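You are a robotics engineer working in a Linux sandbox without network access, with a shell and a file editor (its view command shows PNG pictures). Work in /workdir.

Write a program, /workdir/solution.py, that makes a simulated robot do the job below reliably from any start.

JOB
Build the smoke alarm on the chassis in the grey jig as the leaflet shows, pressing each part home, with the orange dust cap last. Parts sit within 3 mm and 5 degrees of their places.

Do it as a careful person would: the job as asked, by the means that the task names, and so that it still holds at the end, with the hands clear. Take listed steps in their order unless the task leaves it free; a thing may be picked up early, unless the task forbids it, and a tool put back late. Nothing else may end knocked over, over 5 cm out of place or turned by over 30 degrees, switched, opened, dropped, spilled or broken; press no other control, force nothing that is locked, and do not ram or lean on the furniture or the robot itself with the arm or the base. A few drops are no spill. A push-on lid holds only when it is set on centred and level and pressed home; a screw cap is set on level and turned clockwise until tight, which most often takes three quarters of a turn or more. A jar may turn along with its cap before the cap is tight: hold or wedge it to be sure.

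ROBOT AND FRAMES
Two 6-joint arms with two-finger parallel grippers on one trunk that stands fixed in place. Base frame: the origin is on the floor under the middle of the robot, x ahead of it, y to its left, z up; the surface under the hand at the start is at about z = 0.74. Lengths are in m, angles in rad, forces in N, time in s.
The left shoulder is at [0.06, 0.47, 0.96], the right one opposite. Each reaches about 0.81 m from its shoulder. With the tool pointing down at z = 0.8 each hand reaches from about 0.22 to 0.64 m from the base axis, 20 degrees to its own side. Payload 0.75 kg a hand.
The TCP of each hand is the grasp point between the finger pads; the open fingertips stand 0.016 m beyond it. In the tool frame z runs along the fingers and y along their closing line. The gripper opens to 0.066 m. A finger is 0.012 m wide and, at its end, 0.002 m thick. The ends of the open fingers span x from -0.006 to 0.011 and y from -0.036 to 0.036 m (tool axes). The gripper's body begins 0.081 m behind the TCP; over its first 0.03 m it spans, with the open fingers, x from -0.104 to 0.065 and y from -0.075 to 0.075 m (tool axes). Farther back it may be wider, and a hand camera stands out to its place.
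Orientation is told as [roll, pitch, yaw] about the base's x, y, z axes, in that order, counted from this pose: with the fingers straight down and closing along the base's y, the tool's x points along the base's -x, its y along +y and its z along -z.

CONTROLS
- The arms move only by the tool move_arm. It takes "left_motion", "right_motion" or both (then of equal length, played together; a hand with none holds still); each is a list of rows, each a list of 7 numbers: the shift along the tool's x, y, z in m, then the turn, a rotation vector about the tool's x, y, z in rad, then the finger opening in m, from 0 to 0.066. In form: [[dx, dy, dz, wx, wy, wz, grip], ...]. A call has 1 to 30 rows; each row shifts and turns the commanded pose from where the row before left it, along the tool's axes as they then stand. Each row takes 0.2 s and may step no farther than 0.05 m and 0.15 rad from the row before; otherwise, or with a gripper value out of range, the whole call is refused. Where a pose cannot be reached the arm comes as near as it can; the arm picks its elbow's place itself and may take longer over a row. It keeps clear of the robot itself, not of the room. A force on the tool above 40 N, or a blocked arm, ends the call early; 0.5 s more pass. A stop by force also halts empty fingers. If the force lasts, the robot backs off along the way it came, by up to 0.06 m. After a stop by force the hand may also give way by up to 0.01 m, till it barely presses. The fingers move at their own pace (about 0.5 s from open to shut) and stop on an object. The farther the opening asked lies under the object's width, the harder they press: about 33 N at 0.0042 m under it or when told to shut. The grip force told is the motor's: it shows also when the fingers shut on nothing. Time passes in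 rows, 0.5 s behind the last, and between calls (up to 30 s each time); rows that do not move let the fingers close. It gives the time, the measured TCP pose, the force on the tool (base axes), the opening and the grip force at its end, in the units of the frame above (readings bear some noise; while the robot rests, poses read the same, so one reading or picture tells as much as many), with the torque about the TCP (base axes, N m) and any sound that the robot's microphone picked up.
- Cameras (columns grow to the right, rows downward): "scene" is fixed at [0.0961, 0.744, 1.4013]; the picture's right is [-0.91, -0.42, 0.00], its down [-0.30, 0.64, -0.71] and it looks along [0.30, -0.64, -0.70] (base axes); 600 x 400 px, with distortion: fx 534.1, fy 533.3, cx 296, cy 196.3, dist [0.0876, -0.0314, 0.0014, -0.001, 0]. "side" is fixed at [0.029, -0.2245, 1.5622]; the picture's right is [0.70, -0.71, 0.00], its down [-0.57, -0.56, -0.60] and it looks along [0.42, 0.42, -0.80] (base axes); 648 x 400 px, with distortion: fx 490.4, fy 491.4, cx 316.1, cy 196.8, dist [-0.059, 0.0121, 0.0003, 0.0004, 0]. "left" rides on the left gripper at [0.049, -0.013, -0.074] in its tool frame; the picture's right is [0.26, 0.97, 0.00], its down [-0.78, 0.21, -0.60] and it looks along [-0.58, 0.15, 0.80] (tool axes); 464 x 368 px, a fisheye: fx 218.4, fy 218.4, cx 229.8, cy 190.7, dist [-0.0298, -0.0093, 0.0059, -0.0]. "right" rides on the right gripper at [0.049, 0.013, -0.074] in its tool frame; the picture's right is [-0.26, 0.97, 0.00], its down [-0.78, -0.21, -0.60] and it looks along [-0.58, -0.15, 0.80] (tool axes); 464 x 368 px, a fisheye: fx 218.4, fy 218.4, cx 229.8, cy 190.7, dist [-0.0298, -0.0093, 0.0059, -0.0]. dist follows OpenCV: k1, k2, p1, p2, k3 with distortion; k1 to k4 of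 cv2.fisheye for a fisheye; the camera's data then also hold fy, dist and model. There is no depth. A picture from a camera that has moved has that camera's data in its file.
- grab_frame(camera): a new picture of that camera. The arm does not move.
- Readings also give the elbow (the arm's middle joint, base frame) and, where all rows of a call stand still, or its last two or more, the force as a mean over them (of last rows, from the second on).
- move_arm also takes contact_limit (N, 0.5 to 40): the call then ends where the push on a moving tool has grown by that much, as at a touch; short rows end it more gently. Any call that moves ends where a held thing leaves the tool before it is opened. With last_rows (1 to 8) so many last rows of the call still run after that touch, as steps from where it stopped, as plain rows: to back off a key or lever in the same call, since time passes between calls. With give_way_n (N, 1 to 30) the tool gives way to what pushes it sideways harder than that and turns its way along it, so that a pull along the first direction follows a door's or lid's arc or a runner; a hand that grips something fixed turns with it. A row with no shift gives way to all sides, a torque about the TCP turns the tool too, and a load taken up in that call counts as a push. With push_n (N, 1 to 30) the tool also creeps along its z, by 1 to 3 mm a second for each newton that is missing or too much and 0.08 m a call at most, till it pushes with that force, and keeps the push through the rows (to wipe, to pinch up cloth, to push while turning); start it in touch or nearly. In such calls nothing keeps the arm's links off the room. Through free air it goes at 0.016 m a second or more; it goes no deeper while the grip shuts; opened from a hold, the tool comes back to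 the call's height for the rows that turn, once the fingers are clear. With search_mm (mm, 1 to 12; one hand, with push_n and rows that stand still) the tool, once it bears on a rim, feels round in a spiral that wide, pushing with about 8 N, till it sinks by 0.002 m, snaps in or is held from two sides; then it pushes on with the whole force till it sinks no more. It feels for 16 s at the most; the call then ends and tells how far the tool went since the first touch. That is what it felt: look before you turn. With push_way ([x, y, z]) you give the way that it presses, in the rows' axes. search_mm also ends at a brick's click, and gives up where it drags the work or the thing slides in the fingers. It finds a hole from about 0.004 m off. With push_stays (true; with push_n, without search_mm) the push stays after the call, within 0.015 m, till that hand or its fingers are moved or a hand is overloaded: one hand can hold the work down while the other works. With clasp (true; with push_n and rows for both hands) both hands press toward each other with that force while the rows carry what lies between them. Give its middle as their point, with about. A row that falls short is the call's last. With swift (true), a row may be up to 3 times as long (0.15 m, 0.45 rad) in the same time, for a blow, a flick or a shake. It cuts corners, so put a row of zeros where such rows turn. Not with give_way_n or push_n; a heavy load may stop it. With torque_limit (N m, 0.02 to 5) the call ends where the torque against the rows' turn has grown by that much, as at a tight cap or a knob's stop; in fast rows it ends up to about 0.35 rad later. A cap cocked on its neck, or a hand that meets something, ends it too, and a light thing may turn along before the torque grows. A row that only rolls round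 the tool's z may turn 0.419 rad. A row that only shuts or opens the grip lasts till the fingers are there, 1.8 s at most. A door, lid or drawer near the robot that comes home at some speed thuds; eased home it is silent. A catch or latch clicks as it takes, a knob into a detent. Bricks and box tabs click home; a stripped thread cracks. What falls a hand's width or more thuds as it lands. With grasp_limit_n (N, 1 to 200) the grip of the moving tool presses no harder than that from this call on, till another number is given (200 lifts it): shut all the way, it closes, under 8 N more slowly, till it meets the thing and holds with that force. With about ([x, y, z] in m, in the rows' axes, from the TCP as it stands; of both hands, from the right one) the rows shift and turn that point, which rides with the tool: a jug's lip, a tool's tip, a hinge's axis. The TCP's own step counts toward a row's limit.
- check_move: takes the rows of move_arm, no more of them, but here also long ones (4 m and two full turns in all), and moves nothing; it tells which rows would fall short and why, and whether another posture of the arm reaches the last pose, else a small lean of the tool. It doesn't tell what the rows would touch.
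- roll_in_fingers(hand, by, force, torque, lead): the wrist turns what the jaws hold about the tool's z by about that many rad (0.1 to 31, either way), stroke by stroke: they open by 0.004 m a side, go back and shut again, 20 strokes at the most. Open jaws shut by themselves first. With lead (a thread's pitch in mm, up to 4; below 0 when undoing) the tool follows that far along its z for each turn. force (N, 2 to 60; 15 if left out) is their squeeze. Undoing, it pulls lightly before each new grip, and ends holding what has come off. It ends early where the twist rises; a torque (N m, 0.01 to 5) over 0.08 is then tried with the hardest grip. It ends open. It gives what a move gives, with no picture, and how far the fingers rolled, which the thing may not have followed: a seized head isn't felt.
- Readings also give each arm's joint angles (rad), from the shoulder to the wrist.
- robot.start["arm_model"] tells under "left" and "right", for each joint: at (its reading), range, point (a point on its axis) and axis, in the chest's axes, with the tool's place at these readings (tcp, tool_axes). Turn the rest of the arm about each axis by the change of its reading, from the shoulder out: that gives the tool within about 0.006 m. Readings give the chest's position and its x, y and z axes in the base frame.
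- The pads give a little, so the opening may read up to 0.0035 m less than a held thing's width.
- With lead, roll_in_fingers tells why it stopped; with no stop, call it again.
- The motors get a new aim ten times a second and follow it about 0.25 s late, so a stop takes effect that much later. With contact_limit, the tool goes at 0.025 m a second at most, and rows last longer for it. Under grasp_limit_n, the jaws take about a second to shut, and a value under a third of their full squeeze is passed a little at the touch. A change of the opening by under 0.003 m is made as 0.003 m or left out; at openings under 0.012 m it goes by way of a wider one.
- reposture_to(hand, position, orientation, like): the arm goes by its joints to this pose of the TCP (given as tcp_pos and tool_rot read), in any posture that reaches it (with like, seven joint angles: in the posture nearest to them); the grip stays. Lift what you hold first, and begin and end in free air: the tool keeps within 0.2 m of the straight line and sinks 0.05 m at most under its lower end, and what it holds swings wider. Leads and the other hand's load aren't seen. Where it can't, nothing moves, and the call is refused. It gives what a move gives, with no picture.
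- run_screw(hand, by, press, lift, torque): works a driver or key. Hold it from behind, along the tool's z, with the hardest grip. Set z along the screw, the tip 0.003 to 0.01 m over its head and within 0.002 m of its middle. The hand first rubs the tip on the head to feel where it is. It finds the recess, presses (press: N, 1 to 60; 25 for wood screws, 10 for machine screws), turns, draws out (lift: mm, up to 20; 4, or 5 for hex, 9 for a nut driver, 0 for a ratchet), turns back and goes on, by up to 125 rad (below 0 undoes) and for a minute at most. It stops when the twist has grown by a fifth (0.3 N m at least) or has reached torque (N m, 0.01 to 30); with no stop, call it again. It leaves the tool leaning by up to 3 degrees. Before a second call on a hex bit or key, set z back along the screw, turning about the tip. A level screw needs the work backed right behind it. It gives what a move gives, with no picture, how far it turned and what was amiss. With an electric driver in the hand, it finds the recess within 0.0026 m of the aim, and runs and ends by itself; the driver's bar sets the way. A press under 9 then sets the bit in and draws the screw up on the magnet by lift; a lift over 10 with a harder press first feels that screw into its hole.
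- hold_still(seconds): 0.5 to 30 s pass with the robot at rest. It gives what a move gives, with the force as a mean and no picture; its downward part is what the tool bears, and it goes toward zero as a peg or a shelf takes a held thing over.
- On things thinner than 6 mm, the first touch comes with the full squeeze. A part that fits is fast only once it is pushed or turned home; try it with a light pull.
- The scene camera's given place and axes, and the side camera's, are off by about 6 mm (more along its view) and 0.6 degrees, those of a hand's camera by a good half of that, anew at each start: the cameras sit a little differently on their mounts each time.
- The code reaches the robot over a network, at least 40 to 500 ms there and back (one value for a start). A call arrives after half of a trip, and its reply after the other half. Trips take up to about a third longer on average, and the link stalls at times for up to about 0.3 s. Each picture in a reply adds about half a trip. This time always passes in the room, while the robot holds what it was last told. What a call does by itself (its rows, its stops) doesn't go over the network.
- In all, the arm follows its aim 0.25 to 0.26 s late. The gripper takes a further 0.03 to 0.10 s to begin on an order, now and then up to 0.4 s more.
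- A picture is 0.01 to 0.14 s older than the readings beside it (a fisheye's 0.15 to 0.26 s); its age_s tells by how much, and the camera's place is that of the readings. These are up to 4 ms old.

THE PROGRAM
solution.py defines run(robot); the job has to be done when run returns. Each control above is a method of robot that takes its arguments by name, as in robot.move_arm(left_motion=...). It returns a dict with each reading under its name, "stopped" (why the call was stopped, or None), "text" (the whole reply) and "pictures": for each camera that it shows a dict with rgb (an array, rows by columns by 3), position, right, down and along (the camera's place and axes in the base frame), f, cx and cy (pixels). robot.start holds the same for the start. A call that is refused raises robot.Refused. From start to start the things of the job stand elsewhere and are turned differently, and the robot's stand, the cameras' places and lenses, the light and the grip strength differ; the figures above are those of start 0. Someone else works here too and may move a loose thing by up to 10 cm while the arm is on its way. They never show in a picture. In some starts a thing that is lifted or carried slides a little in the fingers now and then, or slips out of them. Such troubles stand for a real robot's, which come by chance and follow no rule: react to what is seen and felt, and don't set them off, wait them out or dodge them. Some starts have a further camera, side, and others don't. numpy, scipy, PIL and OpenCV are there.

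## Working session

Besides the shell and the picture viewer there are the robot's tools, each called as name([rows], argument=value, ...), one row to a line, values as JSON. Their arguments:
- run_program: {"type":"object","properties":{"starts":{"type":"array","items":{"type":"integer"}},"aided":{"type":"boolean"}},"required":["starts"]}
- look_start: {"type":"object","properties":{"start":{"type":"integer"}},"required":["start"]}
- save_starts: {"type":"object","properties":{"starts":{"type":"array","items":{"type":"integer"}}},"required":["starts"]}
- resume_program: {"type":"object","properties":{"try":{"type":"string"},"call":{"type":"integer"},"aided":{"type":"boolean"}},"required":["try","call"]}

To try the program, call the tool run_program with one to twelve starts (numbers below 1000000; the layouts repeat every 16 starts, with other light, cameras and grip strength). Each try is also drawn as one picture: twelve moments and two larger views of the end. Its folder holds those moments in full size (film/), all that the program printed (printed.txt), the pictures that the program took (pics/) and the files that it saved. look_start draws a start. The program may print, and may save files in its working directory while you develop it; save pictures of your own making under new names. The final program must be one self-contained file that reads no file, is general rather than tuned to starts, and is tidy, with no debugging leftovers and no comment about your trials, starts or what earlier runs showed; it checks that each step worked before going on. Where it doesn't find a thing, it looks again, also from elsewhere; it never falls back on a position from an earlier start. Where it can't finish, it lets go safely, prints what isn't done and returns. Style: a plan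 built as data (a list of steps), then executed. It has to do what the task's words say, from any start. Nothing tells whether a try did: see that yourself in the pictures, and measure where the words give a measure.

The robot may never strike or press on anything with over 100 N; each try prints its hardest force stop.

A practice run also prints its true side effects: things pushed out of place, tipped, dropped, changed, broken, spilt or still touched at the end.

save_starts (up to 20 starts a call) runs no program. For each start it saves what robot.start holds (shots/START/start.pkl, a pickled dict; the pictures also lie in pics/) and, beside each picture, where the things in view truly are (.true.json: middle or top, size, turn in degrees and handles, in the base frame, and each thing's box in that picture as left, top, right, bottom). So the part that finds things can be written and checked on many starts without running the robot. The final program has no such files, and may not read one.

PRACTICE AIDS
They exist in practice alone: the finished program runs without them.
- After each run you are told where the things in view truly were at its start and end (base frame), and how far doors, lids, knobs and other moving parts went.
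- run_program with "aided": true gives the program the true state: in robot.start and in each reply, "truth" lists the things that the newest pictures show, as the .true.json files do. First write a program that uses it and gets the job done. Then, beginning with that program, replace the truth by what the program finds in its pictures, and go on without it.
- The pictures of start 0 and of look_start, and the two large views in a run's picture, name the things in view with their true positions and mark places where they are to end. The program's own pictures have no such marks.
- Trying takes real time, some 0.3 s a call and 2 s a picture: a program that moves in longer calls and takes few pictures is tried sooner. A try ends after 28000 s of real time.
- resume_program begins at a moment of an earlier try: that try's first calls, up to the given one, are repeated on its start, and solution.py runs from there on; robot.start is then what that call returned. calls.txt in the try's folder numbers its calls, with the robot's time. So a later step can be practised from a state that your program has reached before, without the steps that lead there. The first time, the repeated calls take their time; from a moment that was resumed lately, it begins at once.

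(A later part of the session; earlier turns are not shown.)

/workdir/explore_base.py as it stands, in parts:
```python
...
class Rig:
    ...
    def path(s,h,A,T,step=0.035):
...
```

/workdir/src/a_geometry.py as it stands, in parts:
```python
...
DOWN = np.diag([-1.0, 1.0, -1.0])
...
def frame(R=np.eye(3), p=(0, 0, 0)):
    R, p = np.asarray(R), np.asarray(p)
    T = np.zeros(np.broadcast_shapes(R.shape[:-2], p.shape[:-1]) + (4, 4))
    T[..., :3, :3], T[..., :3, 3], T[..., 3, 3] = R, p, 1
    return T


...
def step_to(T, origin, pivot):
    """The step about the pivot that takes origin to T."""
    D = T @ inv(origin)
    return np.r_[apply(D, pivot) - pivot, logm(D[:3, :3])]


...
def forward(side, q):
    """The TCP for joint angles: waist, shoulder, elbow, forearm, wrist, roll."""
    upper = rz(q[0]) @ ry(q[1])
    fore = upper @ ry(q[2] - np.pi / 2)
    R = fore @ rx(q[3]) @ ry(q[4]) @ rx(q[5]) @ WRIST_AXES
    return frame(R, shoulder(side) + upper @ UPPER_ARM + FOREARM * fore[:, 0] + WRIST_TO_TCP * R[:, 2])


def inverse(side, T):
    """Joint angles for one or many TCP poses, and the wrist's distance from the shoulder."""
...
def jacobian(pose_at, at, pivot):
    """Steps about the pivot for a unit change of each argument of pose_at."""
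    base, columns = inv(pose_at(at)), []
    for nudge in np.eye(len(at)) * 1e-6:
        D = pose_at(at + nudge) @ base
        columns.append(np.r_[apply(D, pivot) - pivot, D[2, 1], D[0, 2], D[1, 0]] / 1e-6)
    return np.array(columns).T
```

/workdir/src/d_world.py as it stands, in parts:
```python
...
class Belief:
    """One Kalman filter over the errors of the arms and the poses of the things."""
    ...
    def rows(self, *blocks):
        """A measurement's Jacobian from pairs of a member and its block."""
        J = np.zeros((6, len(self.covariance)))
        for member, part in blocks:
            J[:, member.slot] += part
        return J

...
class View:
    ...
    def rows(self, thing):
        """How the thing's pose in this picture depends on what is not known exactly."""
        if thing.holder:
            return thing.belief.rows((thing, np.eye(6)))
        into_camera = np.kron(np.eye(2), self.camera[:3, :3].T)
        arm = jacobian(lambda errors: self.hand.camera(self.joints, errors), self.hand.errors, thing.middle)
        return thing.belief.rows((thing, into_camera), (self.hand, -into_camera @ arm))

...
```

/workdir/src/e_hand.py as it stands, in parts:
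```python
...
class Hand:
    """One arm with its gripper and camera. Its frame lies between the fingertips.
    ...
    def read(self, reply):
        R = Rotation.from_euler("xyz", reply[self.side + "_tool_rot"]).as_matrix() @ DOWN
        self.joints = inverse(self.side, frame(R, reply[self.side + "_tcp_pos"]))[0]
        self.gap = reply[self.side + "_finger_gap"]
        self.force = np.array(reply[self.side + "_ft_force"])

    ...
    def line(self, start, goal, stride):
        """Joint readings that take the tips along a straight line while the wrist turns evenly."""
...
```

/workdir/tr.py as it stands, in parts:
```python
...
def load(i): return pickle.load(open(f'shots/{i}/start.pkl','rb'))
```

```bash
cd /workdir; cat x1.py dev.py build.py t7.py; ls runs; ls runs/008_start13
```

```text
NAMES={BOARD:'small circuit board',SENSOR:'yellow light sensor',EMITTER:'blue light emitter',CELL:'lithium cell',HORN:'brass horn',CHAMBER:'smoke chamber',SCREEN:'insect screen',PIPE:'red light pipe',PLUNGER:'test plunger',COVER:'alarm cover',CAP:'orange dust cap',CHASSIS:'alarm chassis'}
class Spy:
    "keeps the truth that comes with replies"
    def __init__(s,robot): s.r=robot; s.start=robot.start; s.truth={}; s.note(robot.start); s.Refused=robot.Refused
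    def note(s,r):
        for t in r.get('truth') or []: s.truth[t['name']]=t
        return r
    def __getattr__(s,k): return lambda **kw: s.note(getattr(s.r,k)(**kw))
def tell(job,kind):
    t=job.robot.truth[NAMES[kind]]; trace('TRUTH',kind.name,(np.array(t['centre'])-TABLE*UP)/MM,t['yaw'],t['tilt'])
def aided_setup(robot):
    job=Job(Spy(robot)); R=job.robot
    for h in job.hands: job.park(h)
    R.grab_frame(camera='scene')
    for h in job.hands: job.measure_fingers(h); trace('fingers',h.side,(TIPS@inv(h.fingers.pose))[:3,3]/MM)
    c=np.array(R.truth['alarm chassis']['centre'])
    for h in sorted(job.hands,key=lambda h:norm(shoulder(h.side)-c)): job.calibrate(h,c); trace('errors',h.errors[:6]/DEG,h.errors[12:18]/MM)
    trace('base',(job.base.pose[:3,3]-c)/MM,logm(job.base.pose[:3,:3])/DEG)
    off=job.base.pose[:3,3]-c; off[2]=0; job.off=off
    def rect(t,z):
        P=apply(frame(rz(t['yaw']*DEG),t['centre']+off),[(i*t['size'][0]/2,j*t['size'][1]/2,0) for i,j in((1,1),(1,-1),(-1,-1),(-1,1))])
        cv2.fillConvexPoly(job.ground,np.round((P[:,1::-1]-AREA[0,::-1])/MM).astype(np.int32),TABLE+z)
    for n,z in(('pink parts holder',.006),('pink board rest',.014),('red tape gun',.058)):
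        if n in R.truth: rect(R.truth[n],z)
    x=AREA[0,0]+np.arange(job.ground.shape[0])*MM
    job.ground=np.maximum(job.ground,(TABLE+np.clip((x-c[0]-.14)*2,0,.27))[:,None]*(np.abs(AREA[0,1]+np.arange(job.ground.shape[1])*MM-c[1]-.02)<.25)).astype(np.float32)
    for k,p in job.parts.items():
        t=R.truth.get(NAMES[k])
        if t: p.put(k.resting(k.rests[0],0,t['centre']+off,t['foot_top_z'][0]),spread(.005,30))
    return job
def fetch(job,step):
    part=job.parts[step.kind]
    for _ in range(5):
        if not job.examine(part,np.array(job.robot.truth[NAMES[step.kind]]['centre'])+job.off): trace('not found'); continue
        tell(job,step.kind); trace('est',(part.middle-job.off-TABLE*UP)/MM)
        t=plan_transfer(job.hands,part,job.seat(step),job.stops(part,job.seat(step)),job.relief(part),[])
        if t is None: trace('no plan'); return
        if not job.pick(part,t):
            trace('pick failed')
            if t.hand.held: job.release(t.hand)
            continue
        if t.stop is None: return t.hand
        job.put_down(t.hand,t.stop); t.hand.look()
def offset(job,hand,step):
    P=inv(job.seat(step))@hand.held.world_pose(); R=job.seat(step)[:3,:3]
    return R@P[:3,3]/MM,R@(logm(P[:3,:3]) if not step.kind.round else logm(swing(UP,P[:3,2])))/DEG
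def hover(job,hand,step):
    spin=job.best_spin(hand,job.seat(step))
    aim=lambda:job.hand_for(hand,job.seat(step)@spin)
    def watch(view):
        view.observe(job.base,job.near(job.base.middle,0)); job.check_hold(hand,view); trace('OFFSET',*offset(job,hand,step)); return True
    extra_h=0.016 if step.kind in(CHAMBER,) else 0.028 if step.kind is COVER else 0
    job.travel(hand,raised(aim(),step.travel+0.02+extra_h),still=2); watch(hand.look())
    job.close_in(hand,aim,[step.travel+0.007,step.travel+0.002],watch)
    return aim,watch
def fitted(job,step):
    part=job.parts[step.kind]; part.fitted=True
    job.places[step.kind]=job.places[step.carrier]@step.seat; job.base.bodies=job.base.bodies+[(step.kind.solids,job.places[step.kind])]
def after(job,hand,step):
    part=job.parts[step.kind]
    v=hand.look(); v.observe(job.base,job.near(job.base.middle,0)); v.observe(part,[job.base])
    P=inv(job.seat(step))@part.pose; trace('AFTER',step.kind.name,P[:3,3]/MM,logm(P[:3,:3])/DEG); tell(job,step.kind)
    return P
def run(robot):
    try:
        job=aided_setup(robot)
        for step in PLAN[:2]:
            hand=fetch(job,step)
            if hand is None: break
            aim,watch=hover(job,hand,step)
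            r=hand.go(raised(aim(),-0.003),stride=0.002,contact_limit=8); watch(hand.look())
            way=[float(x) for x in hand.pose()[:3,:3].T@-UP]
            r=hand.send([[0.]*6+[hand.grip]]*8,push_n=20,push_way=way,search_mm=3); trace('search',hand.force,r['stopped'],extra(r)); watch(hand.look())
            job.release(hand); after(job,hand,step); fitted(job,step)
    finally: trace_end()
import pickle, time, os
class _T:
    f=None; n=0; t=0; views=[]; moves=[]; shots=[]; c0=time.process_time(); save=True
def _fmt(a):
    if isinstance(a,(float,np.floating)): return '%.2f'%a
    if isinstance(a,np.ndarray) and a.ndim==0: return _fmt(float(a))
    if isinstance(a,(list,tuple,np.ndarray)): return '['+' '.join(_fmt(x) for x in a)+']'
    return str(a)
def trace(*a):
    if _T.f is None: _T.f=open('trace.txt','w')
    print('%d|%.0f|%.0f'%(_T.n,_T.t,time.process_time()-_T.c0),*map(_fmt,a),file=_T.f,flush=True)
def trace_view(view):
    _T.n+=1; view.n=_T.n
def trace_fit(view,thing,matcher,fit,expected,pixels):
    d=step_to(fit.pose,expected,apply(expected,thing.kind.middle)); R=view.camera[:3,:3]
    trace('  fit',view.n,thing.name,'held' if thing.holder else '','px',pixels,'e',fit.edges,'c',fit.colour,'d',(R@d[:3]/MM).round(1),(R@d[3:]/DEG).round(1))
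    if _T.save and hasattr(matcher,'adapted'):
        P=matcher.paint(matcher.drawn(fit.pose),2,0.2)
        os.makedirs('fits',exist_ok=True)
        cv2.imwrite('fits/%03d_%s.jpg'%(view.n,thing.name.split()[-1]),np.clip(np.hstack([matcher.real,P])[:,:,::-1]*1.25,0,255).astype(np.uint8),[1,92])
def trace_move(hand,before,path,command,heading,reply,options):
    _T.t=reply['time_s']
    d=step_to(hand.pose(),hand.pose(path[-1]),hand.pose()[:3,3])
    _T.moves.append(dict(side=hand.side,before=before,goal=path[-1],c0=command[0],c1=command[-1],heading=heading,after=hand.joints,n=len(path),stopped=reply['stopped'],options=options,force=hand.force))
    trace('    mv',hand.side[0],len(path),((hand.pose()[:3,3]-TABLE*UP)/MM).round(1),'err',(d[:3]/MM).round(1),(d[3:]/DEG).round(1),'F',hand.force,reply['stopped'] or '',extra(reply))
def extra(reply):
    return ' / '.join(l for l in reply['text'].split('\n') if l and not l.startswith(('time_s','left_','right_','chest','left joints','right joints','truth')))
def trace_end():
    pickle.dump(_T.moves,open('moves.pkl','wb'))
"python build.py [final | experiment.py]"
import glob,sys,re
final=sys.argv[1:]==['final']
out=[]
for f in sorted(glob.glob('/workdir/src/?_*.py')):
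    L=[l for l in open(f) if not(l.startswith('from ') and l.rstrip().endswith('# dev')) and not(final and l.rstrip().endswith('# dev'))]
    out.append(''.join(L).strip('\n'))
if not final:
    out.append(open('/workdir/dev.py').read())
    for f in sys.argv[1:]: out.append(open(f).read())
open('/workdir/solution.py','w').write('\n\n\n'.join(out).rstrip('\n')+'\n')
import pickle,glob,numpy as np,sys
np.set_printoptions(precision=1,suppress=True,linewidth=190)
rows=[]
for f in sorted(glob.glob(f'runs/{sys.argv[1]}_*/moves.pkl')):
    M=pickle.load(open(f,'rb')); prev={}
    for m in M:
        s=m['side']; h0=prev.get(s,np.zeros(6))
        if not m['stopped']:
            for j in range(6): rows.append((j,h0[j],m['heading'][j],(m['goal']-m['before'])[j]*1e3,(m['after']-m['goal'])[j]*1e3,m['n'],(m['c1']-m['c0'])[j]*1e3,(m['after']-m['before'])[j]*1e3))
        prev[s]=np.where(m['heading']!=0,m['heading'],h0)*(not m['stopped'])
R=np.array(rows)
for j in range(6):
    print('joint',j)
    for lo,hi in ((0.5,4),(4,15),(15,80),(80,9999)):
        o=''
        for a,b in((1,1),(-1,-1),(-1,1),(1,-1)):
            k=(R[:,0]==j)&(R[:,1]==a)&(R[:,2]==b)&(abs(R[:,3])>lo)&(abs(R[:,3])<=hi)
            o+='  %+d>%+d n=%2d %5.1f±%4.1f'%(a,b,k.sum(),R[k,4].mean() if k.any() else 0,R[k,4].std() if k.any() else 0)
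        print('  %4d'%hi,o)
002_start8
003_start0
004_start0
005_start0
005_start1
005_start2
005_start6
006_start11
006_start13
006_start8
007_start13
007_start9
008_start0
008_start11
008_start13
calls.txt
film
film.png
fits
moves.pkl
pics
printed.txt
solution.py
trace.txt
```

```bash
cd /workdir; python t7.py 008; grep -v '  fit' runs/008_start13/trace.txt | cut -c1-260 | tail -62
```

```text
joint 0
     4   +1>+1 n=16  -0.7± 1.4  -1>-1 n= 4   0.8± 2.3  -1>+1 n= 7   0.1± 5.1  +1>-1 n= 6   2.7± 4.0
    15   +1>+1 n= 3   1.3± 0.8  -1>-1 n= 2  -0.3± 1.5  -1>+1 n= 3  -4.3± 0.7  +1>-1 n= 1   5.3± 0.0
    80   +1>+1 n= 2   0.0± 0.7  -1>-1 n= 1  12.2± 0.0  -1>+1 n= 0   0.0± 0.0  +1>-1 n= 3   3.4± 1.8
  9999   +1>+1 n=10   1.7± 6.9  -1>-1 n=14   0.1± 6.7  -1>+1 n=15  -3.9± 2.9  +1>-1 n=13   2.9± 5.7
joint 1
     4   +1>+1 n= 4  -1.6± 2.8  -1>-1 n= 2  -2.5± 0.1  -1>+1 n= 2  -0.4± 0.7  +1>-1 n= 4  -3.9± 5.1
    15   +1>+1 n=12  -5.1±10.8  -1>-1 n= 1  -4.4± 0.0  -1>+1 n= 1   3.7± 0.0  +1>-1 n= 1   9.5± 0.0
    80   +1>+1 n=20  -3.8±11.5  -1>-1 n= 6   2.9± 7.9  -1>+1 n= 2  -1.7± 2.1  +1>-1 n= 6   1.9± 3.6
  9999   +1>+1 n=10   8.0± 6.9  -1>-1 n=14  -9.1± 8.7  -1>+1 n=20   9.4±11.3  +1>-1 n= 8   9.0±24.6
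joint 2
     4   +1>+1 n= 2   3.8± 0.0  -1>-1 n= 3  -4.2± 2.2  -1>+1 n= 4   5.2± 2.8  +1>-1 n= 5  -5.2± 3.5
    15   +1>+1 n=10  -3.2± 7.7  -1>-1 n= 5  -6.1± 8.4  -1>+1 n=10   0.4± 6.0  +1>-1 n= 5   0.3± 3.2
    80   +1>+1 n= 6   1.1± 6.9  -1>-1 n= 2  -0.6± 2.2  -1>+1 n= 5  -6.1± 7.7  +1>-1 n= 2  -4.1± 9.0
  9999   +1>+1 n=19   3.1± 9.6  -1>-1 n= 6 -10.3±10.2  -1>+1 n=12  -2.0±11.4  +1>-1 n=17 -11.9±12.0
joint 3
     4   +1>+1 n= 4  -1.8± 2.2  -1>-1 n= 2  -3.5± 1.0  -1>+1 n= 5   4.0± 3.8  +1>-1 n= 4  -2.5± 5.6
    15   +1>+1 n= 1  10.1± 0.0  -1>-1 n= 6   3.5± 6.1  -1>+1 n= 8   6.8± 2.7  +1>-1 n= 7  -2.0± 6.3
    80   +1>+1 n= 3   2.5±14.2  -1>-1 n= 6   1.0±11.0  -1>+1 n= 0   0.0± 0.0  +1>-1 n= 4   5.6±11.5
  9999   +1>+1 n=13  12.7±12.5  -1>-1 n=14  -3.7± 4.0  -1>+1 n=18   6.5±12.8  +1>-1 n=17  -0.7±13.4
joint 4
     4   +1>+1 n= 1   4.9± 0.0  -1>-1 n= 3   0.9± 4.9  -1>+1 n= 3   0.4± 0.7  +1>-1 n= 2  -2.5± 0.7
    15   +1>+1 n= 2   0.6± 5.3  -1>-1 n= 6  -0.8± 2.0  -1>+1 n= 4   5.7± 5.0  +1>-1 n= 4  -6.6± 3.8
    80   +1>+1 n= 4   0.5± 2.8  -1>-1 n=21   1.4± 7.4  -1>+1 n= 3   4.5± 4.6  +1>-1 n= 5   7.0± 3.3
  9999   +1>+1 n= 5   1.3± 9.3  -1>-1 n=13   1.6± 8.9  -1>+1 n=17   8.3± 9.9  +1>-1 n=17   0.3± 7.9
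joint 5
     4   +1>+1 n= 3  -0.7± 2.6  -1>-1 n= 2  -1.6± 2.5  -1>+1 n= 6  -0.5± 2.7  +1>-1 n= 4  -2.6± 3.5
    15   +1>+1 n= 6  -0.5± 8.6  -1>-1 n= 1   3.9± 0.0  -1>+1 n= 3  -4.3± 5.6  +1>-1 n= 5  -4.2± 3.1
    80   +1>+1 n= 7  -5.9± 9.2  -1>-1 n= 5   0.5±15.5  -1>+1 n= 6  -1.0± 4.8  +1>-1 n= 1  -3.3± 0.0
  9999   +1>+1 n=18  -0.5± 7.3  -1>-1 n=17  -2.7± 8.1  -1>+1 n=12  -3.7± 8.8  +1>-1 n=17   2.8±12.9
16|85|10 est [340.79 131.29 7.27]
16|85|10 plan circuit board left cost 4.05 0.76 via -1 lean 14.75
16|90|10     mv r 20 [329.00 -398.60 219.70] err [-1.00 1.40 -0.30] [1.50 0.10 0.30] F [3.40 1.00 -0.90]  
16|94|10     mv l 13 [375.30 131.20 34.50] err [1.40 2.60 -5.10] [0.70 0.30 -0.20] F [-4.60 6.50 1.50]  
17|96|10     mv l 2 [375.50 128.50 20.00] err [0.90 0.20 -0.80] [0.30 0.20 0.10] F [0.50 0.10 1.30]  
18|98|11     mv l 2 [374.00 127.40 8.70] err [-0.60 -0.90 0.50] [-0.30 -0.20 0.10] F [0.70 0.30 2.10]  
18|99|11     mv l 1 [374.60 129.10 7.80] err [-0.00 0.80 -0.40] [0.30 -0.00 -0.40] F [-3.20 1.50 1.70]  
19|100|11     mv l 1 [374.80 125.60 8.20] err [0.10 -2.60 -0.10] [-0.40 -0.10 0.00] F [1.10 -0.10 -2.50]  
19|101|11     mv l 1 [373.70 130.50 7.70] err [-1.10 2.20 -0.50] [0.40 -0.00 -0.00] F [5.80 -6.50 -4.10]  
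19|102|11     mv l 1 [373.90 127.60 8.40] err [-0.80 -0.60 0.10] [-0.20 0.20 0.30] F [-6.00 5.10 1.40]  
19|102|11 gripped 38.20 hand in part [-29.86 0.90 8.13]
20|106|11     mv l 4 [374.90 129.30 37.00] err [0.20 1.40 -1.20] [0.50 -0.20 -0.20] F [0.50 0.10 -3.80]  
21|106|11 in hand [0.16 -0.03 -0.33] [0.26 -0.01 -0.96]
21|112|11     mv l 14 [522.30 168.90 58.50] err [-1.20 -2.50 1.30] [-0.70 0.60 0.50] F [-6.20 3.80 0.90]  
22|112|12 in hand [0.20 -0.00 -0.45] [0.27 -0.01 -0.96]
22|112|12 OFFSET [-0.06 -2.10 30.72] [-0.52 0.11 0.63]
22|114|12     mv l 2 [524.50 171.80 43.00] err [0.80 0.60 -1.10] [0.20 -0.40 -0.30] F [1.10 -0.40 2.40]  
23|114|12 in hand [0.21 0.02 -0.56] [0.27 -0.00 -0.96]
23|114|12 OFFSET [0.48 0.58 14.45] [0.32 -0.49 -0.23]
23|116|12     mv l 1 [523.20 169.60 38.60] err [-0.50 -1.70 -0.40] [-0.20 0.10 0.00] F [-6.50 2.40 1.30]  
24|116|12 in hand [0.16 0.04 -0.46] [0.26 -0.00 -0.97]
24|116|12 OFFSET [-0.53 -1.09 10.64] [-0.46 -0.00 0.22]
24|119|12     mv l 7 [527.80 170.90 33.10] err [3.90 -0.40 8.10] [-0.50 -0.80 0.10] F [5.20 -2.80 0.50] stopped in row 8 (left hand): the force on the tool changed by as much as was asked; the commanded pose now lies on the row's line, as far along as the tool
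25|119|13 in hand [-0.00 -0.00 -0.07] [0.25 -0.01 -0.97]
25|119|13 OFFSET [3.74 0.06 4.71] [-1.12 -0.83 0.08]
25|119|13 search [-5.20 1.90 8.00] None the left tool went since the first touch: [-0.0003, 0.0001, -0.0018]
26|119|13 in hand [-0.01 0.04 -0.31] [0.24 0.02 -0.97]
26|119|13 OFFSET [4.65 -0.38 3.91] [-2.51 -3.39 -0.21]
26|142|13     mv l 7 [523.70 179.00 53.10] err [-6.60 9.10 -17.30] [1.50 2.00 0.40] F [-0.50 0.20 -3.60]  
27|142|14 AFTER circuit board [0.44 5.15 4.59] [5.26 -3.27 -0.19]
27|142|14 TRUTH circuit board [524.00 141.00 31.00] -90.00 5
27|145|14     mv l 5 [438.50 150.60 60.90] err [2.60 2.80 1.20] [0.30 -0.20 0.70] F [4.60 -4.30 -2.90]  
28|145|15 recognise yellow sensor [0.63 0.59 0.57 0.56 0.55] [[0.93 0.93] [0.93 0.93] [0.80 0.69] [0.93 0.93]]
28|151|15     mv l 11 [421.50 124.50 47.10] err [1.70 -1.20 1.90] [-0.20 -0.60 0.10] F [3.30 -3.00 -2.70]  
29|151|15 rest yellow sensor [3.96 22.42] -3.58 [0.01 2.11 0.00]
29|151|15 TRUTH yellow sensor [419.00 124.00 4.00] -101.00 90
29|151|15 est [419.48 123.37 3.97]
29|151|16 plan yellow sensor left cost 12.95 5.18 via -1 lean 45.07
29|156|16     mv l 16 [421.10 123.60 32.70] err [-0.30 -1.30 -0.30] [-0.30 0.00 -0.40] F [1.20 -2.10 2.50]  
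30|158|16     mv l 3 [421.00 126.30 14.80] err [-0.60 1.30 0.80] [0.20 0.00 -0.10] F [-3.80 2.80 2.70]  
31|160|16     mv l 2 [422.60 125.60 5.10] err [0.80 0.60 0.40] [0.30 -0.10 0.20] F [-4.90 4.50 6.30]  
32|160|16 gripped 10.80 hand in part [2.00 -0.78 8.59]
33|163|16     mv l 6 [421.20 126.70 32.80] err [-1.80 -0.50 -1.60] [-0.30 0.40 -0.10] F [3.40 -4.50 -4.70]  
34|163|16 in hand [0.20 -0.03 -1.42] [0.71 0.01 -0.71]
34|172|16     mv l 31 [515.40 140.70 54.30] err [-1.50 -0.60 -0.80] [0.20 0.20 -0.30] F [-3.10 3.50 3.00]  
35|172|16 in hand [0.36 -0.06 -2.01] [0.73 0.02 -0.69]
35|172|16 OFFSET [-0.86 -0.28 23.86] [0.32 1.47 -0.01]
35|174|16     mv l 4 [518.40 141.50 42.20] err [1.10 0.30 0.60] [-0.10 0.10 0.20] F [0.60 -0.50 2.00]  
36|174|17 in hand [0.58 -0.10 -2.40] [0.72 0.02 -0.69]
36|174|17 OFFSET [0.61 0.25 11.87] [-0.07 0.00 0.28]
36|176|17     mv l 1 [518.10 141.30 37.00] err [0.80 0.20 0.80] [-0.20 -0.50 -0.00] F [1.30 -1.40 1.50]  
37|176|17 in hand [0.78 -0.16 -2.62] [0.72 0.02 -0.70]
37|176|17 OFFSET [0.28 0.05 6.90] [-0.39 -1.09 0.15]
37|177|17     mv l 5 [517.40 140.70 36.00] err [-0.00 -0.50 9.10] [0.20 -0.60 -0.20] F [-0.80 0.40 2.10] stopped in row 3 (left hand): the force on the tool changed by as much as was asked; the commanded pose now lies on the row's line, as far along as the too
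38|177|17 in hand [1.26 -0.35 -3.04] [0.71 0.02 -0.71]
38|177|17 OFFSET [-0.49 0.41 5.91] [0.23 -1.46 -0.63]
38|177|17 search [-5.50 1.90 14.00] None the left tool went since the first touch: [-0.0011, 0.0, -0.0008]
39|177|18 in hand [1.02 -0.24 -2.84] [0.70 0.02 -0.71]
39|177|18 OFFSET [0.44 -1.99 5.71] [-1.08 -4.07 -1.28]
39|200|18     mv l 7 [511.20 151.20 51.50] err [-7.70 13.10 -24.70] [0.40 0.80 0.60] F [3.70 -3.50 -4.50]  
40|200|18 AFTER yellow sensor [1.97 0.44 5.71] [4.08 -1.07 -1.28]
40|200|18 TRUTH yellow sensor [488.00 144.00 23.00] -155.00 90
```

```bash
cd /workdir; cat > x2.py <<'E'
def run(robot):
    b=Belief(); h=Hand(robot,b,'left'); log=[]
    def note(tag,r,cmd):
        h.read(r); log.append(dict(tag=tag,t=r['time_s'],cmd=cmd.copy(),q=h.joints.copy(),ja=r['left_joint angles'],F=r['left_ft_force'],M=r['left_wrist_torque'],text=r['text']))
    try:
        for k,(p,rot) in enumerate([((0.50,0.10,0.88),(0,0,-0.6)),((0.33,0.22,0.86),(0,0,0.5)),((0.47,0.0,0.88),(0.45,-0.5,-0.3))]):
            T=frame(Rotation.from_euler('xyz',rot).as_matrix()@DOWN,p); cmd=inverse('left',T)[0]
            r=robot.reposture_to(hand='left',position=list(p),orientation=list(rot)); note((k,'rep'),r,cmd)
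            note((k,'hold'),robot.hold_still(seconds=3),cmd)
            sign=np.array([1,1,-1,1,1,1])
            for n,s in enumerate([1]*8+[0]+[-1]*14+[0]+[1]*14+[0]+[-14,0,14,0,-7,7]):
                if s==0: note((k,'hold'),robot.hold_still(seconds=4),cmd); continue
                new=cmd+s*sign*0.003
                note((k,'step',s),robot.move_arm(left_motion=h.rows([cmd,new])),new); cmd=new
    finally: pickle.dump(log,open('log.pkl','wb'))
E
python build.py x2.py; grep -n "search\|stopped in" runs/008_start11/trace.txt | cut -c1-400; cat runs/008_start11/calls.txt | sed -n 60,75p | cut -c1-200
```

```text
69:24|115|12     mv l 7 [466.00 122.20 31.00] err [0.80 -0.70 5.20] [-0.30 -0.10 -0.30] F [0.60 1.00 2.20] stopped in row 8 (left hand): the force on the tool changed by as much as was asked; the commanded pose now lies on the row's line, as far along as the tool got stopped in row 8 (left hand): the force on the tool changed by as much as was asked; the commanded pose now lies on the row's line, 
74:25|115|13 search [5.00 -3.30 8.10] None the left tool went since the first touch: [-0.0008, 0.0025, -0.0007]
145:46|234|20     mv r 13 [569.80 -315.80 37.70] err [8.60 11.10 34.80] [2.10 -2.90 0.20] F [4.00 -1.50 1.70] stopped in row 4 (right hand): the force on the tool passed its limit at 46 N (the readings are from after the stop); the commanded pose is now the measured one stops so far: 1, the hardest at 46 N / stopped in row 4 (right hand): the force on the tool passed its limit at 46 N (the reading
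159:51|262|22     mv r 8 [584.70 -314.70 46.70] err [13.50 4.50 43.00] [1.60 -3.20 -0.80] F [-2.10 0.50 2.90] stopped in row 4 (right hand): the force on the tool passed its limit at 40 N (the readings are from after the stop); the commanded pose is now the measured one stops so far: 2, the hardest at 46 N / stopped in row 4 (right hand): the force on the tool passed its limit at 40 N (the reading
161:51|266|22     mv r 8 [588.30 -316.40 42.70] err [16.40 2.70 39.50] [1.70 -4.50 -0.50] F [-3.70 -1.60 2.90] stopped in row 6 (right hand): the force on the tool passed its limit at 40 N (the readings are from after the stop); the commanded pose is now the measured one stops so far: 3, the hardest at 46 N / stopped in row 6 (right hand): the force on the tool passed its limit at 40 N (the readin
164:52|271|23     mv r 7 [588.30 -317.00 41.80] err [16.60 2.10 38.60] [1.60 -4.40 -0.70] F [-3.90 1.50 3.00] stopped in row 7 (right hand): the force on the tool passed its limit at 40 N (the readings are from after the stop); the commanded pose is now the measured one stops so far: 4, the hardest at 46 N / stopped in row 7 (right hand): the force on the tool passed its limit at 40 N (the reading
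185:57|308|25     mv r 3 [574.50 -319.70 17.90] err [4.90 0.50 13.30] [0.50 -1.90 0.40] F [-2.20 -0.10 2.00] stopped in row 4 (right hand): the force on the tool passed its limit at 45 N (the readings are from after the stop); the commanded pose is now the measured one stops so far: 5, the hardest at 46 N / stopped in row 4 (right hand): the force on the tool passed its limit at 45 N (the readings
60 137.5 s move_arm
61 137.7 s grab_frame
62 142.2 s move_arm
63 142.4 s grab_frame
64 146.9 s move_arm
65 147.0 s grab_frame
66 150.3 s move_arm
67 150.4 s grab_frame
68 157.1 s move_arm
69 157.3 s grab_frame
70 163.1 s move_arm
71 163.3 s grab_frame
72 165.1 s move_arm
73 165.3 s grab_frame
74 166.7 s move_arm
75 167.8 s move_arm
```

run_program(starts=[0,11,13], aided=true)

```text
start 0: the program crashed; ended at 141 s after 95 calls; force stops 0; side effects: none; picture: runs/009_start0/film.png
truly, at the start (base frame, m): insect screen middle [0.487, -0.067, 0.755], turned -20.0 degrees; test plunger middle [0.561, 0.25, 0.756], turned -94.0 degrees; red light pipe middle [0.418, -0.073, 0.761], turned 90.0 degrees; small circuit board middle [0.339, 0.327, 0.761], turned -125.0 degrees; blue light emitter middle [0.64, 0.128, 0.744], turned -4.0 degrees; yellow light sensor middle [0.617, 0.016, 0.744], turned -122.0 degrees; lithium cell middle [0.413, 0.134, 0.748], turned 162.0 degrees; brass horn middle [0.352, 0.065, 0.747], turned 142.0 degrees; smoke chamber middle [0.319, 0.134, 0.753], turned -5.0 degrees; alarm cover middle [0.559, 0.332, 0.764], turned -91.0 degrees; orange dust cap middle [0.451, 0.286, 0.75], turned -119.0 degrees; pink board rest middle [0.316, 0.306, 0.747], turned -94.0 degrees; alarm chassis middle [0.52, 0.14, 0.758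], turned -90.0 degrees; pink parts holder middle [0.448, -0.042, 0.747], turned -90.0 degrees; red tape gun middle [0.474, 0.512, 0.769], turned 5.0 degrees; alarm leaflet middle [0.771, 0.139, 0.873], turned -89.0 degrees
truly, at the end (base frame, m): insect screen middle [0.487, -0.067, 0.755], turned -20.0 degrees; test plunger middle [0.561, 0.25, 0.756], turned -94.0 degrees; red light pipe middle [0.418, -0.073, 0.761], turned 90.0 degrees; small circuit board middle [0.339, 0.327, 0.761], turned -125.0 degrees; blue light emitter middle [0.64, 0.128, 0.744], turned -4.0 degrees; yellow light sensor middle [0.617, 0.016, 0.744], turned -122.0 degrees; lithium cell middle [0.413, 0.134, 0.748], turned 162.0 degrees; brass horn middle [0.352, 0.065, 0.747], turned 142.0 degrees; smoke chamber middle [0.319, 0.134, 0.753], turned -5.0 degrees; alarm cover middle [0.559, 0.332, 0.764], turned -91.0 degrees; orange dust cap middle [0.451, 0.286, 0.75], turned -119.0 degrees; pink board rest middle [0.316, 0.306, 0.747], turned -94.0 degrees; alarm chassis middle [0.52, 0.14, 0.758], turned -90.0 degrees; pink parts holder middle [0.448, -0.042, 0.747], turned -90.0 degrees; red tape gun middle [0.474, 0.512, 0.769], turned 5.0 degrees; main circuit board middle [0.465, -0.415, 0.769], turned -90.0 degrees
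Traceback (most recent call last):
  File "solution.py", line 1424, in run
    r=robot.reposture_to(hand='left',position=list(p),orientation=list(rot)); note((k,'rep'),r,cmd)
Refused: it found no way there; nothing moved

start 11: the program crashed; ended at 129 s after 95 calls; force stops 0; side effects: none; picture: runs/009_start11/film.png
truly, at the start (base frame, m): insect screen middle [0.496, -0.142, 0.753], turned 157.0 degrees; test plunger middle [0.32, 0.118, 0.756], turned 27.0 degrees; red light pipe middle [0.39, -0.099, 0.761], turned 89.0 degrees; small circuit board middle [0.361, 0.302, 0.747], turned 97.0 degrees; blue light emitter middle [0.337, 0.198, 0.744], turned 124.0 degrees; yellow light sensor middle [0.236, 0.113, 0.744], turned 38.0 degrees; lithium cell middle [0.373, 0.123, 0.748], turned -81.0 degrees; brass horn middle [0.564, 0.156, 0.747], turned -35.0 degrees; smoke chamber middle [0.581, 0.04, 0.753], turned 174.0 degrees; alarm cover middle [0.547, 0.242, 0.764], turned -86.0 degrees; orange dust cap middle [0.306, 0.056, 0.75], turned 18.0 degrees; pink parts holder middle [0.421, -0.068, 0.747], turned -91.0 degrees; pink board rest middle [0.275, 0.22, 0.747], turned -90.0 degrees; alarm chassis middle [0.47, 0.09, 0.758], turned -90.0 degrees; standby battery middle [0.525, -0.42, 0.771], turned -88.0 degrees; main circuit board middle [0.415, -0.465, 0.769], turned -90.0 degrees
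truly, at the end (base frame, m): insect screen middle [0.496, -0.142, 0.753], turned 157.0 degrees; test plunger middle [0.32, 0.118, 0.756], turned 27.0 degrees; red light pipe middle [0.39, -0.099, 0.761], turned 89.0 degrees; small circuit board middle [0.361, 0.302, 0.747], turned 97.0 degrees; blue light emitter middle [0.337, 0.198, 0.744], turned 124.0 degrees; yellow light sensor middle [0.236, 0.113, 0.744], turned 38.0 degrees; lithium cell middle [0.373, 0.123, 0.748], turned -81.0 degrees; brass horn middle [0.564, 0.156, 0.747], turned -35.0 degrees; smoke chamber middle [0.581, 0.04, 0.753], turned 174.0 degrees; alarm cover middle [0.547, 0.242, 0.764], turned -86.0 degrees; orange dust cap middle [0.306, 0.056, 0.75], turned 18.0 degrees; pink board rest middle [0.275, 0.22, 0.747], turned -90.0 degrees; alarm chassis middle [0.47, 0.09, 0.758], turned -90.0 degrees; red tape gun middle [0.424, 0.462, 0.769], turned 5.0 degrees; pink parts holder middle [0.421, -0.068, 0.747], turned -91.0 degrees; alarm leaflet middle [0.72, 0.103, 0.873], turned -89.0 degrees
Traceback (most recent call last):
  File "solution.py", line 1424, in run
    r=robot.reposture_to(hand='left',position=list(p),orientation=list(rot)); note((k,'rep'),r,cmd)
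Refused: it found no way there; nothing moved

start 13: the program crashed; ended at 127 s after 95 calls; force stops 0; side effects: none; picture: runs/009_start13/film.png
truly, at the start (base frame, m): insect screen middle [0.411, 0.015, 0.755], turned 156.0 degrees; test plunger middle [0.436, 0.225, 0.756], turned 157.0 degrees; red light pipe middle [0.41, -0.046, 0.761], turned 90.0 degrees; small circuit board middle [0.342, 0.131, 0.747], turned 173.0 degrees; blue light emitter middle [0.419, 0.302, 0.744], turned -99.0 degrees; yellow light sensor middle [0.419, 0.124, 0.744], turned -101.0 degrees; lithium cell middle [0.281, -0.04, 0.748], turned 41.0 degrees; brass horn middle [0.434, -0.104, 0.747], turned 82.0 degrees; smoke chamber middle [0.603, -0.074, 0.753], turned 162.0 degrees; alarm cover middle [0.528, 0.314, 0.764], turned 147.0 degrees; orange dust cap middle [0.364, 0.375, 0.75], turned 103.0 degrees; pink board rest middle [0.325, 0.27, 0.747], turned -90.0 degrees; pink parts holder middle [0.44, -0.015, 0.747], turned -90.0 degrees; alarm chassis middle [0.52, 0.14, 0.758], turned -90.0 degrees; red tape gun middle [0.473, 0.512, 0.769], turned 5.0 degrees; alarm leaflet middle [0.766, 0.194, 0.873], turned -90.0 degrees
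truly, at the end (base frame, m): insect screen middle [0.411, 0.015, 0.755], turned 156.0 degrees; test plunger middle [0.436, 0.225, 0.756], turned 157.0 degrees; red light pipe middle [0.41, -0.046, 0.761], turned 90.0 degrees; small circuit board middle [0.342, 0.131, 0.747], turned 173.0 degrees; blue light emitter middle [0.419, 0.302, 0.744], turned -99.0 degrees; yellow light sensor middle [0.419, 0.124, 0.744], turned -101.0 degrees; lithium cell middle [0.281, -0.04, 0.748], turned 41.0 degrees; brass horn middle [0.434, -0.104, 0.747], turned 82.0 degrees; smoke chamber middle [0.603, -0.074, 0.753], turned 162.0 degrees; alarm cover middle [0.528, 0.314, 0.764], turned 147.0 degrees; orange dust cap middle [0.364, 0.375, 0.75], turned 103.0 degrees; pink board rest middle [0.325, 0.27, 0.747], turned -90.0 degrees; alarm chassis middle [0.52, 0.14, 0.758], turned -90.0 degrees; pink parts holder middle [0.44, -0.015, 0.747], turned -90.0 degrees; red tape gun middle [0.473, 0.512, 0.769], turned 5.0 degrees; alarm leaflet middle [0.766, 0.194, 0.873], turned -90.0 degrees
Traceback (most recent call last):
  File "solution.py", line 1424, in run
    r=robot.reposture_to(hand='left',position=list(p),orientation=list(rot)); note((k,'rep'),r,cmd)
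Refused: it found no way there; nothing moved
```

```bash
cd /workdir; cat > t8.py <<'E'
import pickle,sys,numpy as np,glob
sys.path.insert(0,'src')
from a_geometry import *
from PIL import Image
np.set_printoptions(precision=1,suppress=True,linewidth=190)
K=np.array([43.0, 265, 227, 10, 37, 10])
img=np.full((900,1500,3),255,np.uint8)
for s,f in enumerate(sorted(glob.glob('runs/009_*/log.pkl'))):
    L=pickle.load(open(f,'rb'))
    for k in (0,1):
        A=[l for l in L if l['tag'][0]==k]; c0=A[0]['cmd']
        for j in range(6):
            o=np.array([125+250*j,75+150*(2*s+k)]); P=[(o+[(l['cmd']-c0)[j]*4000,-(l['q']-l['cmd'])[j]*3500]).astype(int) for l in A]
            cv2.line(img,tuple(o-[110,0]),tuple(o+[110,0]),(180,180,180))
            for g in(-10,10): cv2.line(img,tuple(o+[-110,int(g*3.5)]),tuple(o+[110,int(g*3.5)]),(225,225,225))
            for n,(a,b,l) in enumerate(zip(P,P[1:],A[1:])):
                cv2.line(img,tuple(a),tuple(b),(0,0,255) if l['tag'][1]=='hold' else (255,0,0) if abs(l['tag'][2])==1 else (0,170,0),3 if l['tag'][1]=='hold' else 1)
        if s==0 and k==0:
            for l in A[:30]:
                J=jacobian(lambda q:forward('left',q),l['q'],forward('left',l['q'])[:3,3])
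                print(l['tag'][1:],'%.1f'%l['t'],(l['q']-l['cmd'])*1e3,J.T@np.r_[l['F'],l['M']]/K*1e3)
cv2.imwrite('v/a.png',img); print(L[0]['text'])
E
python t8.py
```

```text
('rep',) 1.9 [ 4.4 10.1 18.9  0.8  1.2 -7.6] [-4.9  6.6 14.4 -3.9 71.7 -5.2]
('hold',) 5.7 [ 3.9 13.  13.1  1.   2.2 -6.1] [-5.4  6.2 12.3 -8.8 59.  -3. ]
('step', 1) 6.7 [ 0.9 10.9 14.3 -1.9  0.1 -6.1] [ 8.7  3.2  7.1 11.7 36.4 -7. ]
('step', 1) 7.7 [-2.2  5.1 22.3  2.3 -6.4 -7.5] [ -1.5   2.2   7.  -12.5  39.2  -9.9]
('step', 1) 8.7 [-4.8  2.5 25.2 -1.5 -9.9 -4.1] [ 5.8  2.3  6.9  3.2 37.6 -1.9]
('step', 1) 9.7 [-4.1  3.2 22.7 -4.6 -9.2 -5.4] [-1.6 -2.2  0.2 -8.1 12.5 -7.8]
('step', 1) 10.7 [-4.7  7.3 19.9 -3.1  3.1 -7. ] [ -4.9   7.8  15.1 -18.4  72.3  -7.8]
('step', 1) 11.7 [-5.9 10.4 17.7  0.9  1.8 -6.4] [ 1.8  6.5 14.3 -5.7 72.7 -5. ]
('step', 1) 12.7 [-7.2  5.7 24.5 -1.7 -7.4 -7.8] [ 2.1 -0.6  1.3 -1.3 12.5 -4.8]
('step', 1) 13.7 [-5.5  4.6 23.9 -4.5 -8.7 -7.1] [ -6.6   2.6   7.  -15.5  38.8  -6.9]
('hold',) 18.4 [-4.8  5.1 24.2 -4.5 -9.6 -6.4] [ -5.7   2.2   5.9 -13.3  32.6  -5. ]
('step', -1) 19.4 [-1.2  9.3 18.9 -2.6 -3.6 -2.7] [ 8.   4.7 11.   4.1 57.5 -4.9]
('step', -1) 20.4 [ 1.4 14.3  9.8  1.2  5.7 -1. ] [ 4.6  5.9 13.7  1.4 71.3  3.1]
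('step', -1) 21.4 [ 4.4 16.6 21.  -0.5 -9.3  1.9] [  0.   -2.8  -7.7  11.3 -41.7   5.7]
('step', -1) 22.4 [ 5.9 20.4 16.4  1.3 -3.6  3.5] [-4.2  2.8  3.3  0.2 10.5  7.7]
('step', -1) 23.4 [ 3.9 23.2 13.6  4.1  0.5  3.5] [-7.6  1.3  1.8 -2.9  5.7  8.7]
('step', -1) 24.4 [ 4.7 25.8 11.1  3.8  5.2  4.5] [ 5.   3.7  6.2 16.7 27.1  8.7]
('step', -1) 25.4 [ 4.3 27.9 11.1  5.7 -5.1  4.9] [  3.5  -3.9 -11.6  15.6 -64.    9.9]
('step', -1) 26.4 [ 5.4 32.4  4.8  2.9  7.3  7.4] [ 1.1  2.9  3.6  5.4 12.5  4.9]
('step', -1) 27.4 [ 5.  35.1  2.1  6.6  1.3  6.9] [  5.9  -3.7 -10.3  16.9 -56.9   8.9]
('step', -1) 28.4 [ 7.5 37.5  2.5  1.8 -1.3  8.7] [ 10.   -4.8 -13.8  21.8 -76.2   6.8]
('step', -1) 29.4 [ 4.6 41.6 -1.6  3.5  3.6  7. ] [  1.4  -3.9 -12.2  13.7 -70.   11.8]
('step', -1) 30.4 [ 3.4 40.7  3.   6.5  1.   3.8] [ 10.2  -4.8 -14.2  22.6 -78.7   8.8]
('step', -1) 31.4 [ 5.9 40.1  3.3  1.5  2.4  5.7] [  0.3  -5.6 -15.1   3.2 -81.7   7.9]
('step', -1) 32.4 [ 4.2 40.6  4.3  3.6  1.7  4.1] [  3.8  -0.6  -7.5   9.  -48.9   7.9]
('hold',) 37.2 [ 3.9 39.1  4.2  2.9  1.2  5.9] [  0.9  -1.7  -8.7   3.9 -53.5   5.9]
('step', 1) 38.2 [ 0.9 36.9  4.9 -0.1 -0.4  2.9] [ -3.7  -0.3  -6.8  -2.9 -45.8  -1.1]
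('step', 1) 39.2 [-2.6 32.5 10.1 -1.4 -0.9 -0.7] [ -3.6   6.5   4.3 -11.1   1.8  -5.8]
('step', 1) 40.2 [-4.7 27.1 16.  -4.4 -4.4 -2.8] [ -3.5   3.7   0.7 -12.3 -11.4  -7.8]
('step', 1) 41.4 [-4.  25.6 12.1 -4.8  2.3 -4.4] [-2.6  5.6  9.1 -8.  39.1 -5.9]
time_s: 2.0
left_tcp_pos: [0.4977, 0.1053, 0.8684]
left_tool_rot: [0.005, 0.031, -0.59]
left_ft_force: [-10.7, 9.4, -0.8]
left_wrist_torque: [-0.01, -0.05, 0.1]
left_finger_gap: 0.066
left_finger_force: 0.0
left_joint angles: [0.695, 0.935, 0.0, 0.707, -0.002, 1.531, 0.105]
left_elbow: [0.273, 0.2931, 1.0899]
right_tcp_pos: [0.3488, -0.0431, 0.9844]
right_tool_rot: [-0.023, 0.012, 0.007]
right_ft_force: [1.0, 1.0, -0.2]
right_wrist_torque: [-0.01, 0.05, 0.0]
right_finger_gap: 0.066
right_finger_force: 0.1
right_joint angles: [0.977, 0.611, 0.0, 0.916, -0.003, 1.639, 0.969]
right_elbow: [0.1839, -0.2871, 1.1711]
chest position: [-0.0001, -0.0, 0.96]
chest axes: [[1.0, 0.0, 0.0], [0.0, 1.0, 0.0], [0.0, 0.0, 1.0]]
```

View /workdir/v/a.png

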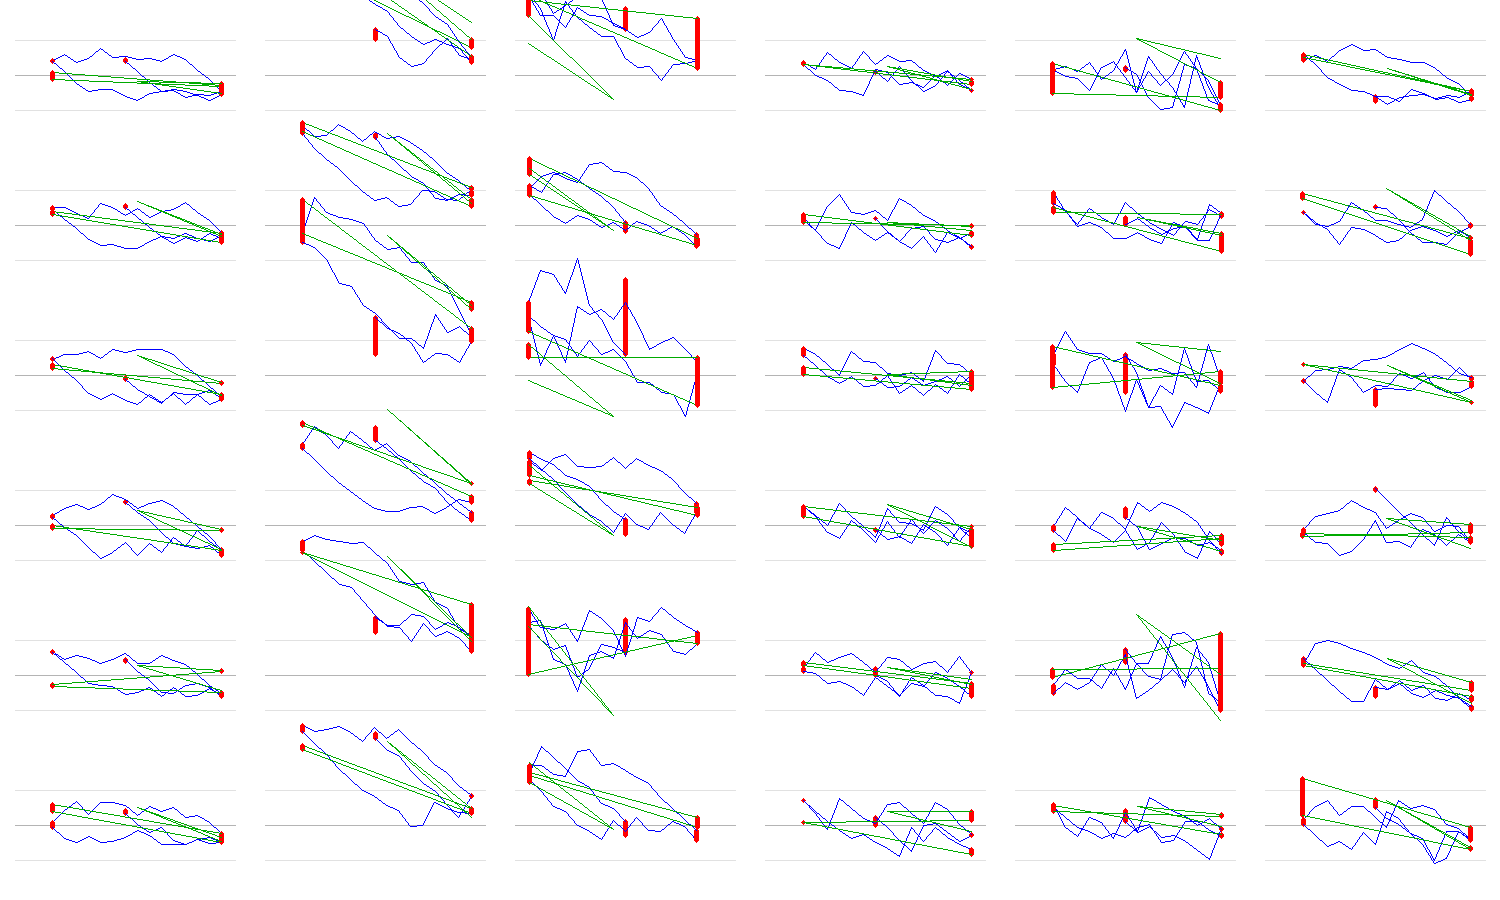

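```bash
cd /workdir; cat > t8.py <<'E'
import pickle,sys,numpy as np,glob
sys.path.insert(0,'src')
from a_geometry import *
np.set_printoptions(precision=1,suppress=True,linewidth=190)
img=np.full((900,1500,3),255,np.uint8)
def ja(l):
    a=np.array(l['ja']); return np.array([-a[0],a[1],a[3],a[4],a[5],a[6]])
for s,f in enumerate(sorted(glob.glob('runs/009_*/log.pkl'))):
    L=pickle.load(open(f,'rb'))
    for k in (0,1):
        A=[l for l in L if l['tag'][0]==k]; c0=A[0]['cmd']
        Q=np.array([l['q'] for l in A]); Jr=np.array([ja(l) for l in A])
        sg=np.sign([np.cov(Q[:,j],Jr[:,j])[0,1] for j in range(6)]); Jr=Jr*sg; off=(Jr-Q).mean(0)
        print(sg,off*1e3,(Jr-Q).std(0)*1e3)
        D=np.array([step_to(forward('left',a-off),forward('left',b),forward('left',b)[:3,3]) for a,b in zip(Jr,Q)]); print('   pose diff',D.std(0)*1e3)
        for l,q in zip(A,Jr-off): l['q']=q
        for j in range(6):
            m=np.mean([(l['q']-l['cmd'])[j] for l in A])
            o=np.array([125+250*j,75+150*(2*s+k)]); P=[(o+[(l['cmd']-c0)[j]*4000,-((l['q']-l['cmd'])[j]-m)*3500]).astype(int) for l in A]
            cv2.putText(img,'%.0f'%(m*1e3),tuple(o+[-120,-50]),0,.5,(0,0,0))
            cv2.line(img,tuple(o-[110,0]),tuple(o+[110,0]),(180,180,180))
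            for g in(-10,10): cv2.line(img,tuple(o+[-110,int(g*3.5)]),tuple(o+[110,int(g*3.5)]),(225,225,225))
            for n,(a,b,l) in enumerate(zip(P,P[1:],A[1:])):
                cv2.line(img,tuple(a),tuple(b),(0,0,255) if l['tag'][1]=='hold' else (255,0,0) if abs(l['tag'][2])==1 else (0,170,0),3 if l['tag'][1]=='hold' else 1)
cv2.imwrite('v/a.png',img)
E
python t8.py
```

```text
[ 1.  1.  1. -1.  1. -1.] [ 0.1  2.4 -3.8 -0.1  1.8  0.7] [0.7 1.  2.1 0.8 1.6 0.9]
   pose diff [0.3 0.3 0.4 1.  0.9 1.1]
[ 1.  1.  1. -1.  1. -1.] [ 0.3  1.3 -1.9 -0.8  0.8  1.7] [0.7 0.7 0.9 0.7 0.9 1. ]
   pose diff [0.2 0.4 0.3 1.  1.  0.9]
[ 1.  1.  1. -1.  1. -1.] [-0.2  2.9 -4.4 -0.1  2.4  0.8] [0.7 1.3 2.2 0.9 1.7 0.9]
   pose diff [0.3 0.3 0.3 1.  1.2 1.2]
[ 1.  1.  1. -1.  1. -1.] [ 0.2  1.4 -2.  -1.   0.8  1.7] [0.7 0.9 0.8 0.8 1.1 1.1]
   pose diff [0.3 0.3 0.3 1.1 1.  0.9]
[ 1.  1.  1. -1.  1. -1.] [ 0.1  2.4 -3.8 -0.2  1.9  0.7] [0.5 1.4 2.4 0.7 1.5 0.7]
   pose diff [0.3 0.3 0.3 0.9 0.9 0.9]
[ 1.  1.  1. -1.  1. -1.] [ 0.1  1.6 -2.3 -0.9  1.   1.8] [0.7 0.8 0.8 0.9 0.9 1.1]
   pose diff [0.2 0.3 0.2 0.9 1.  1.1]
```

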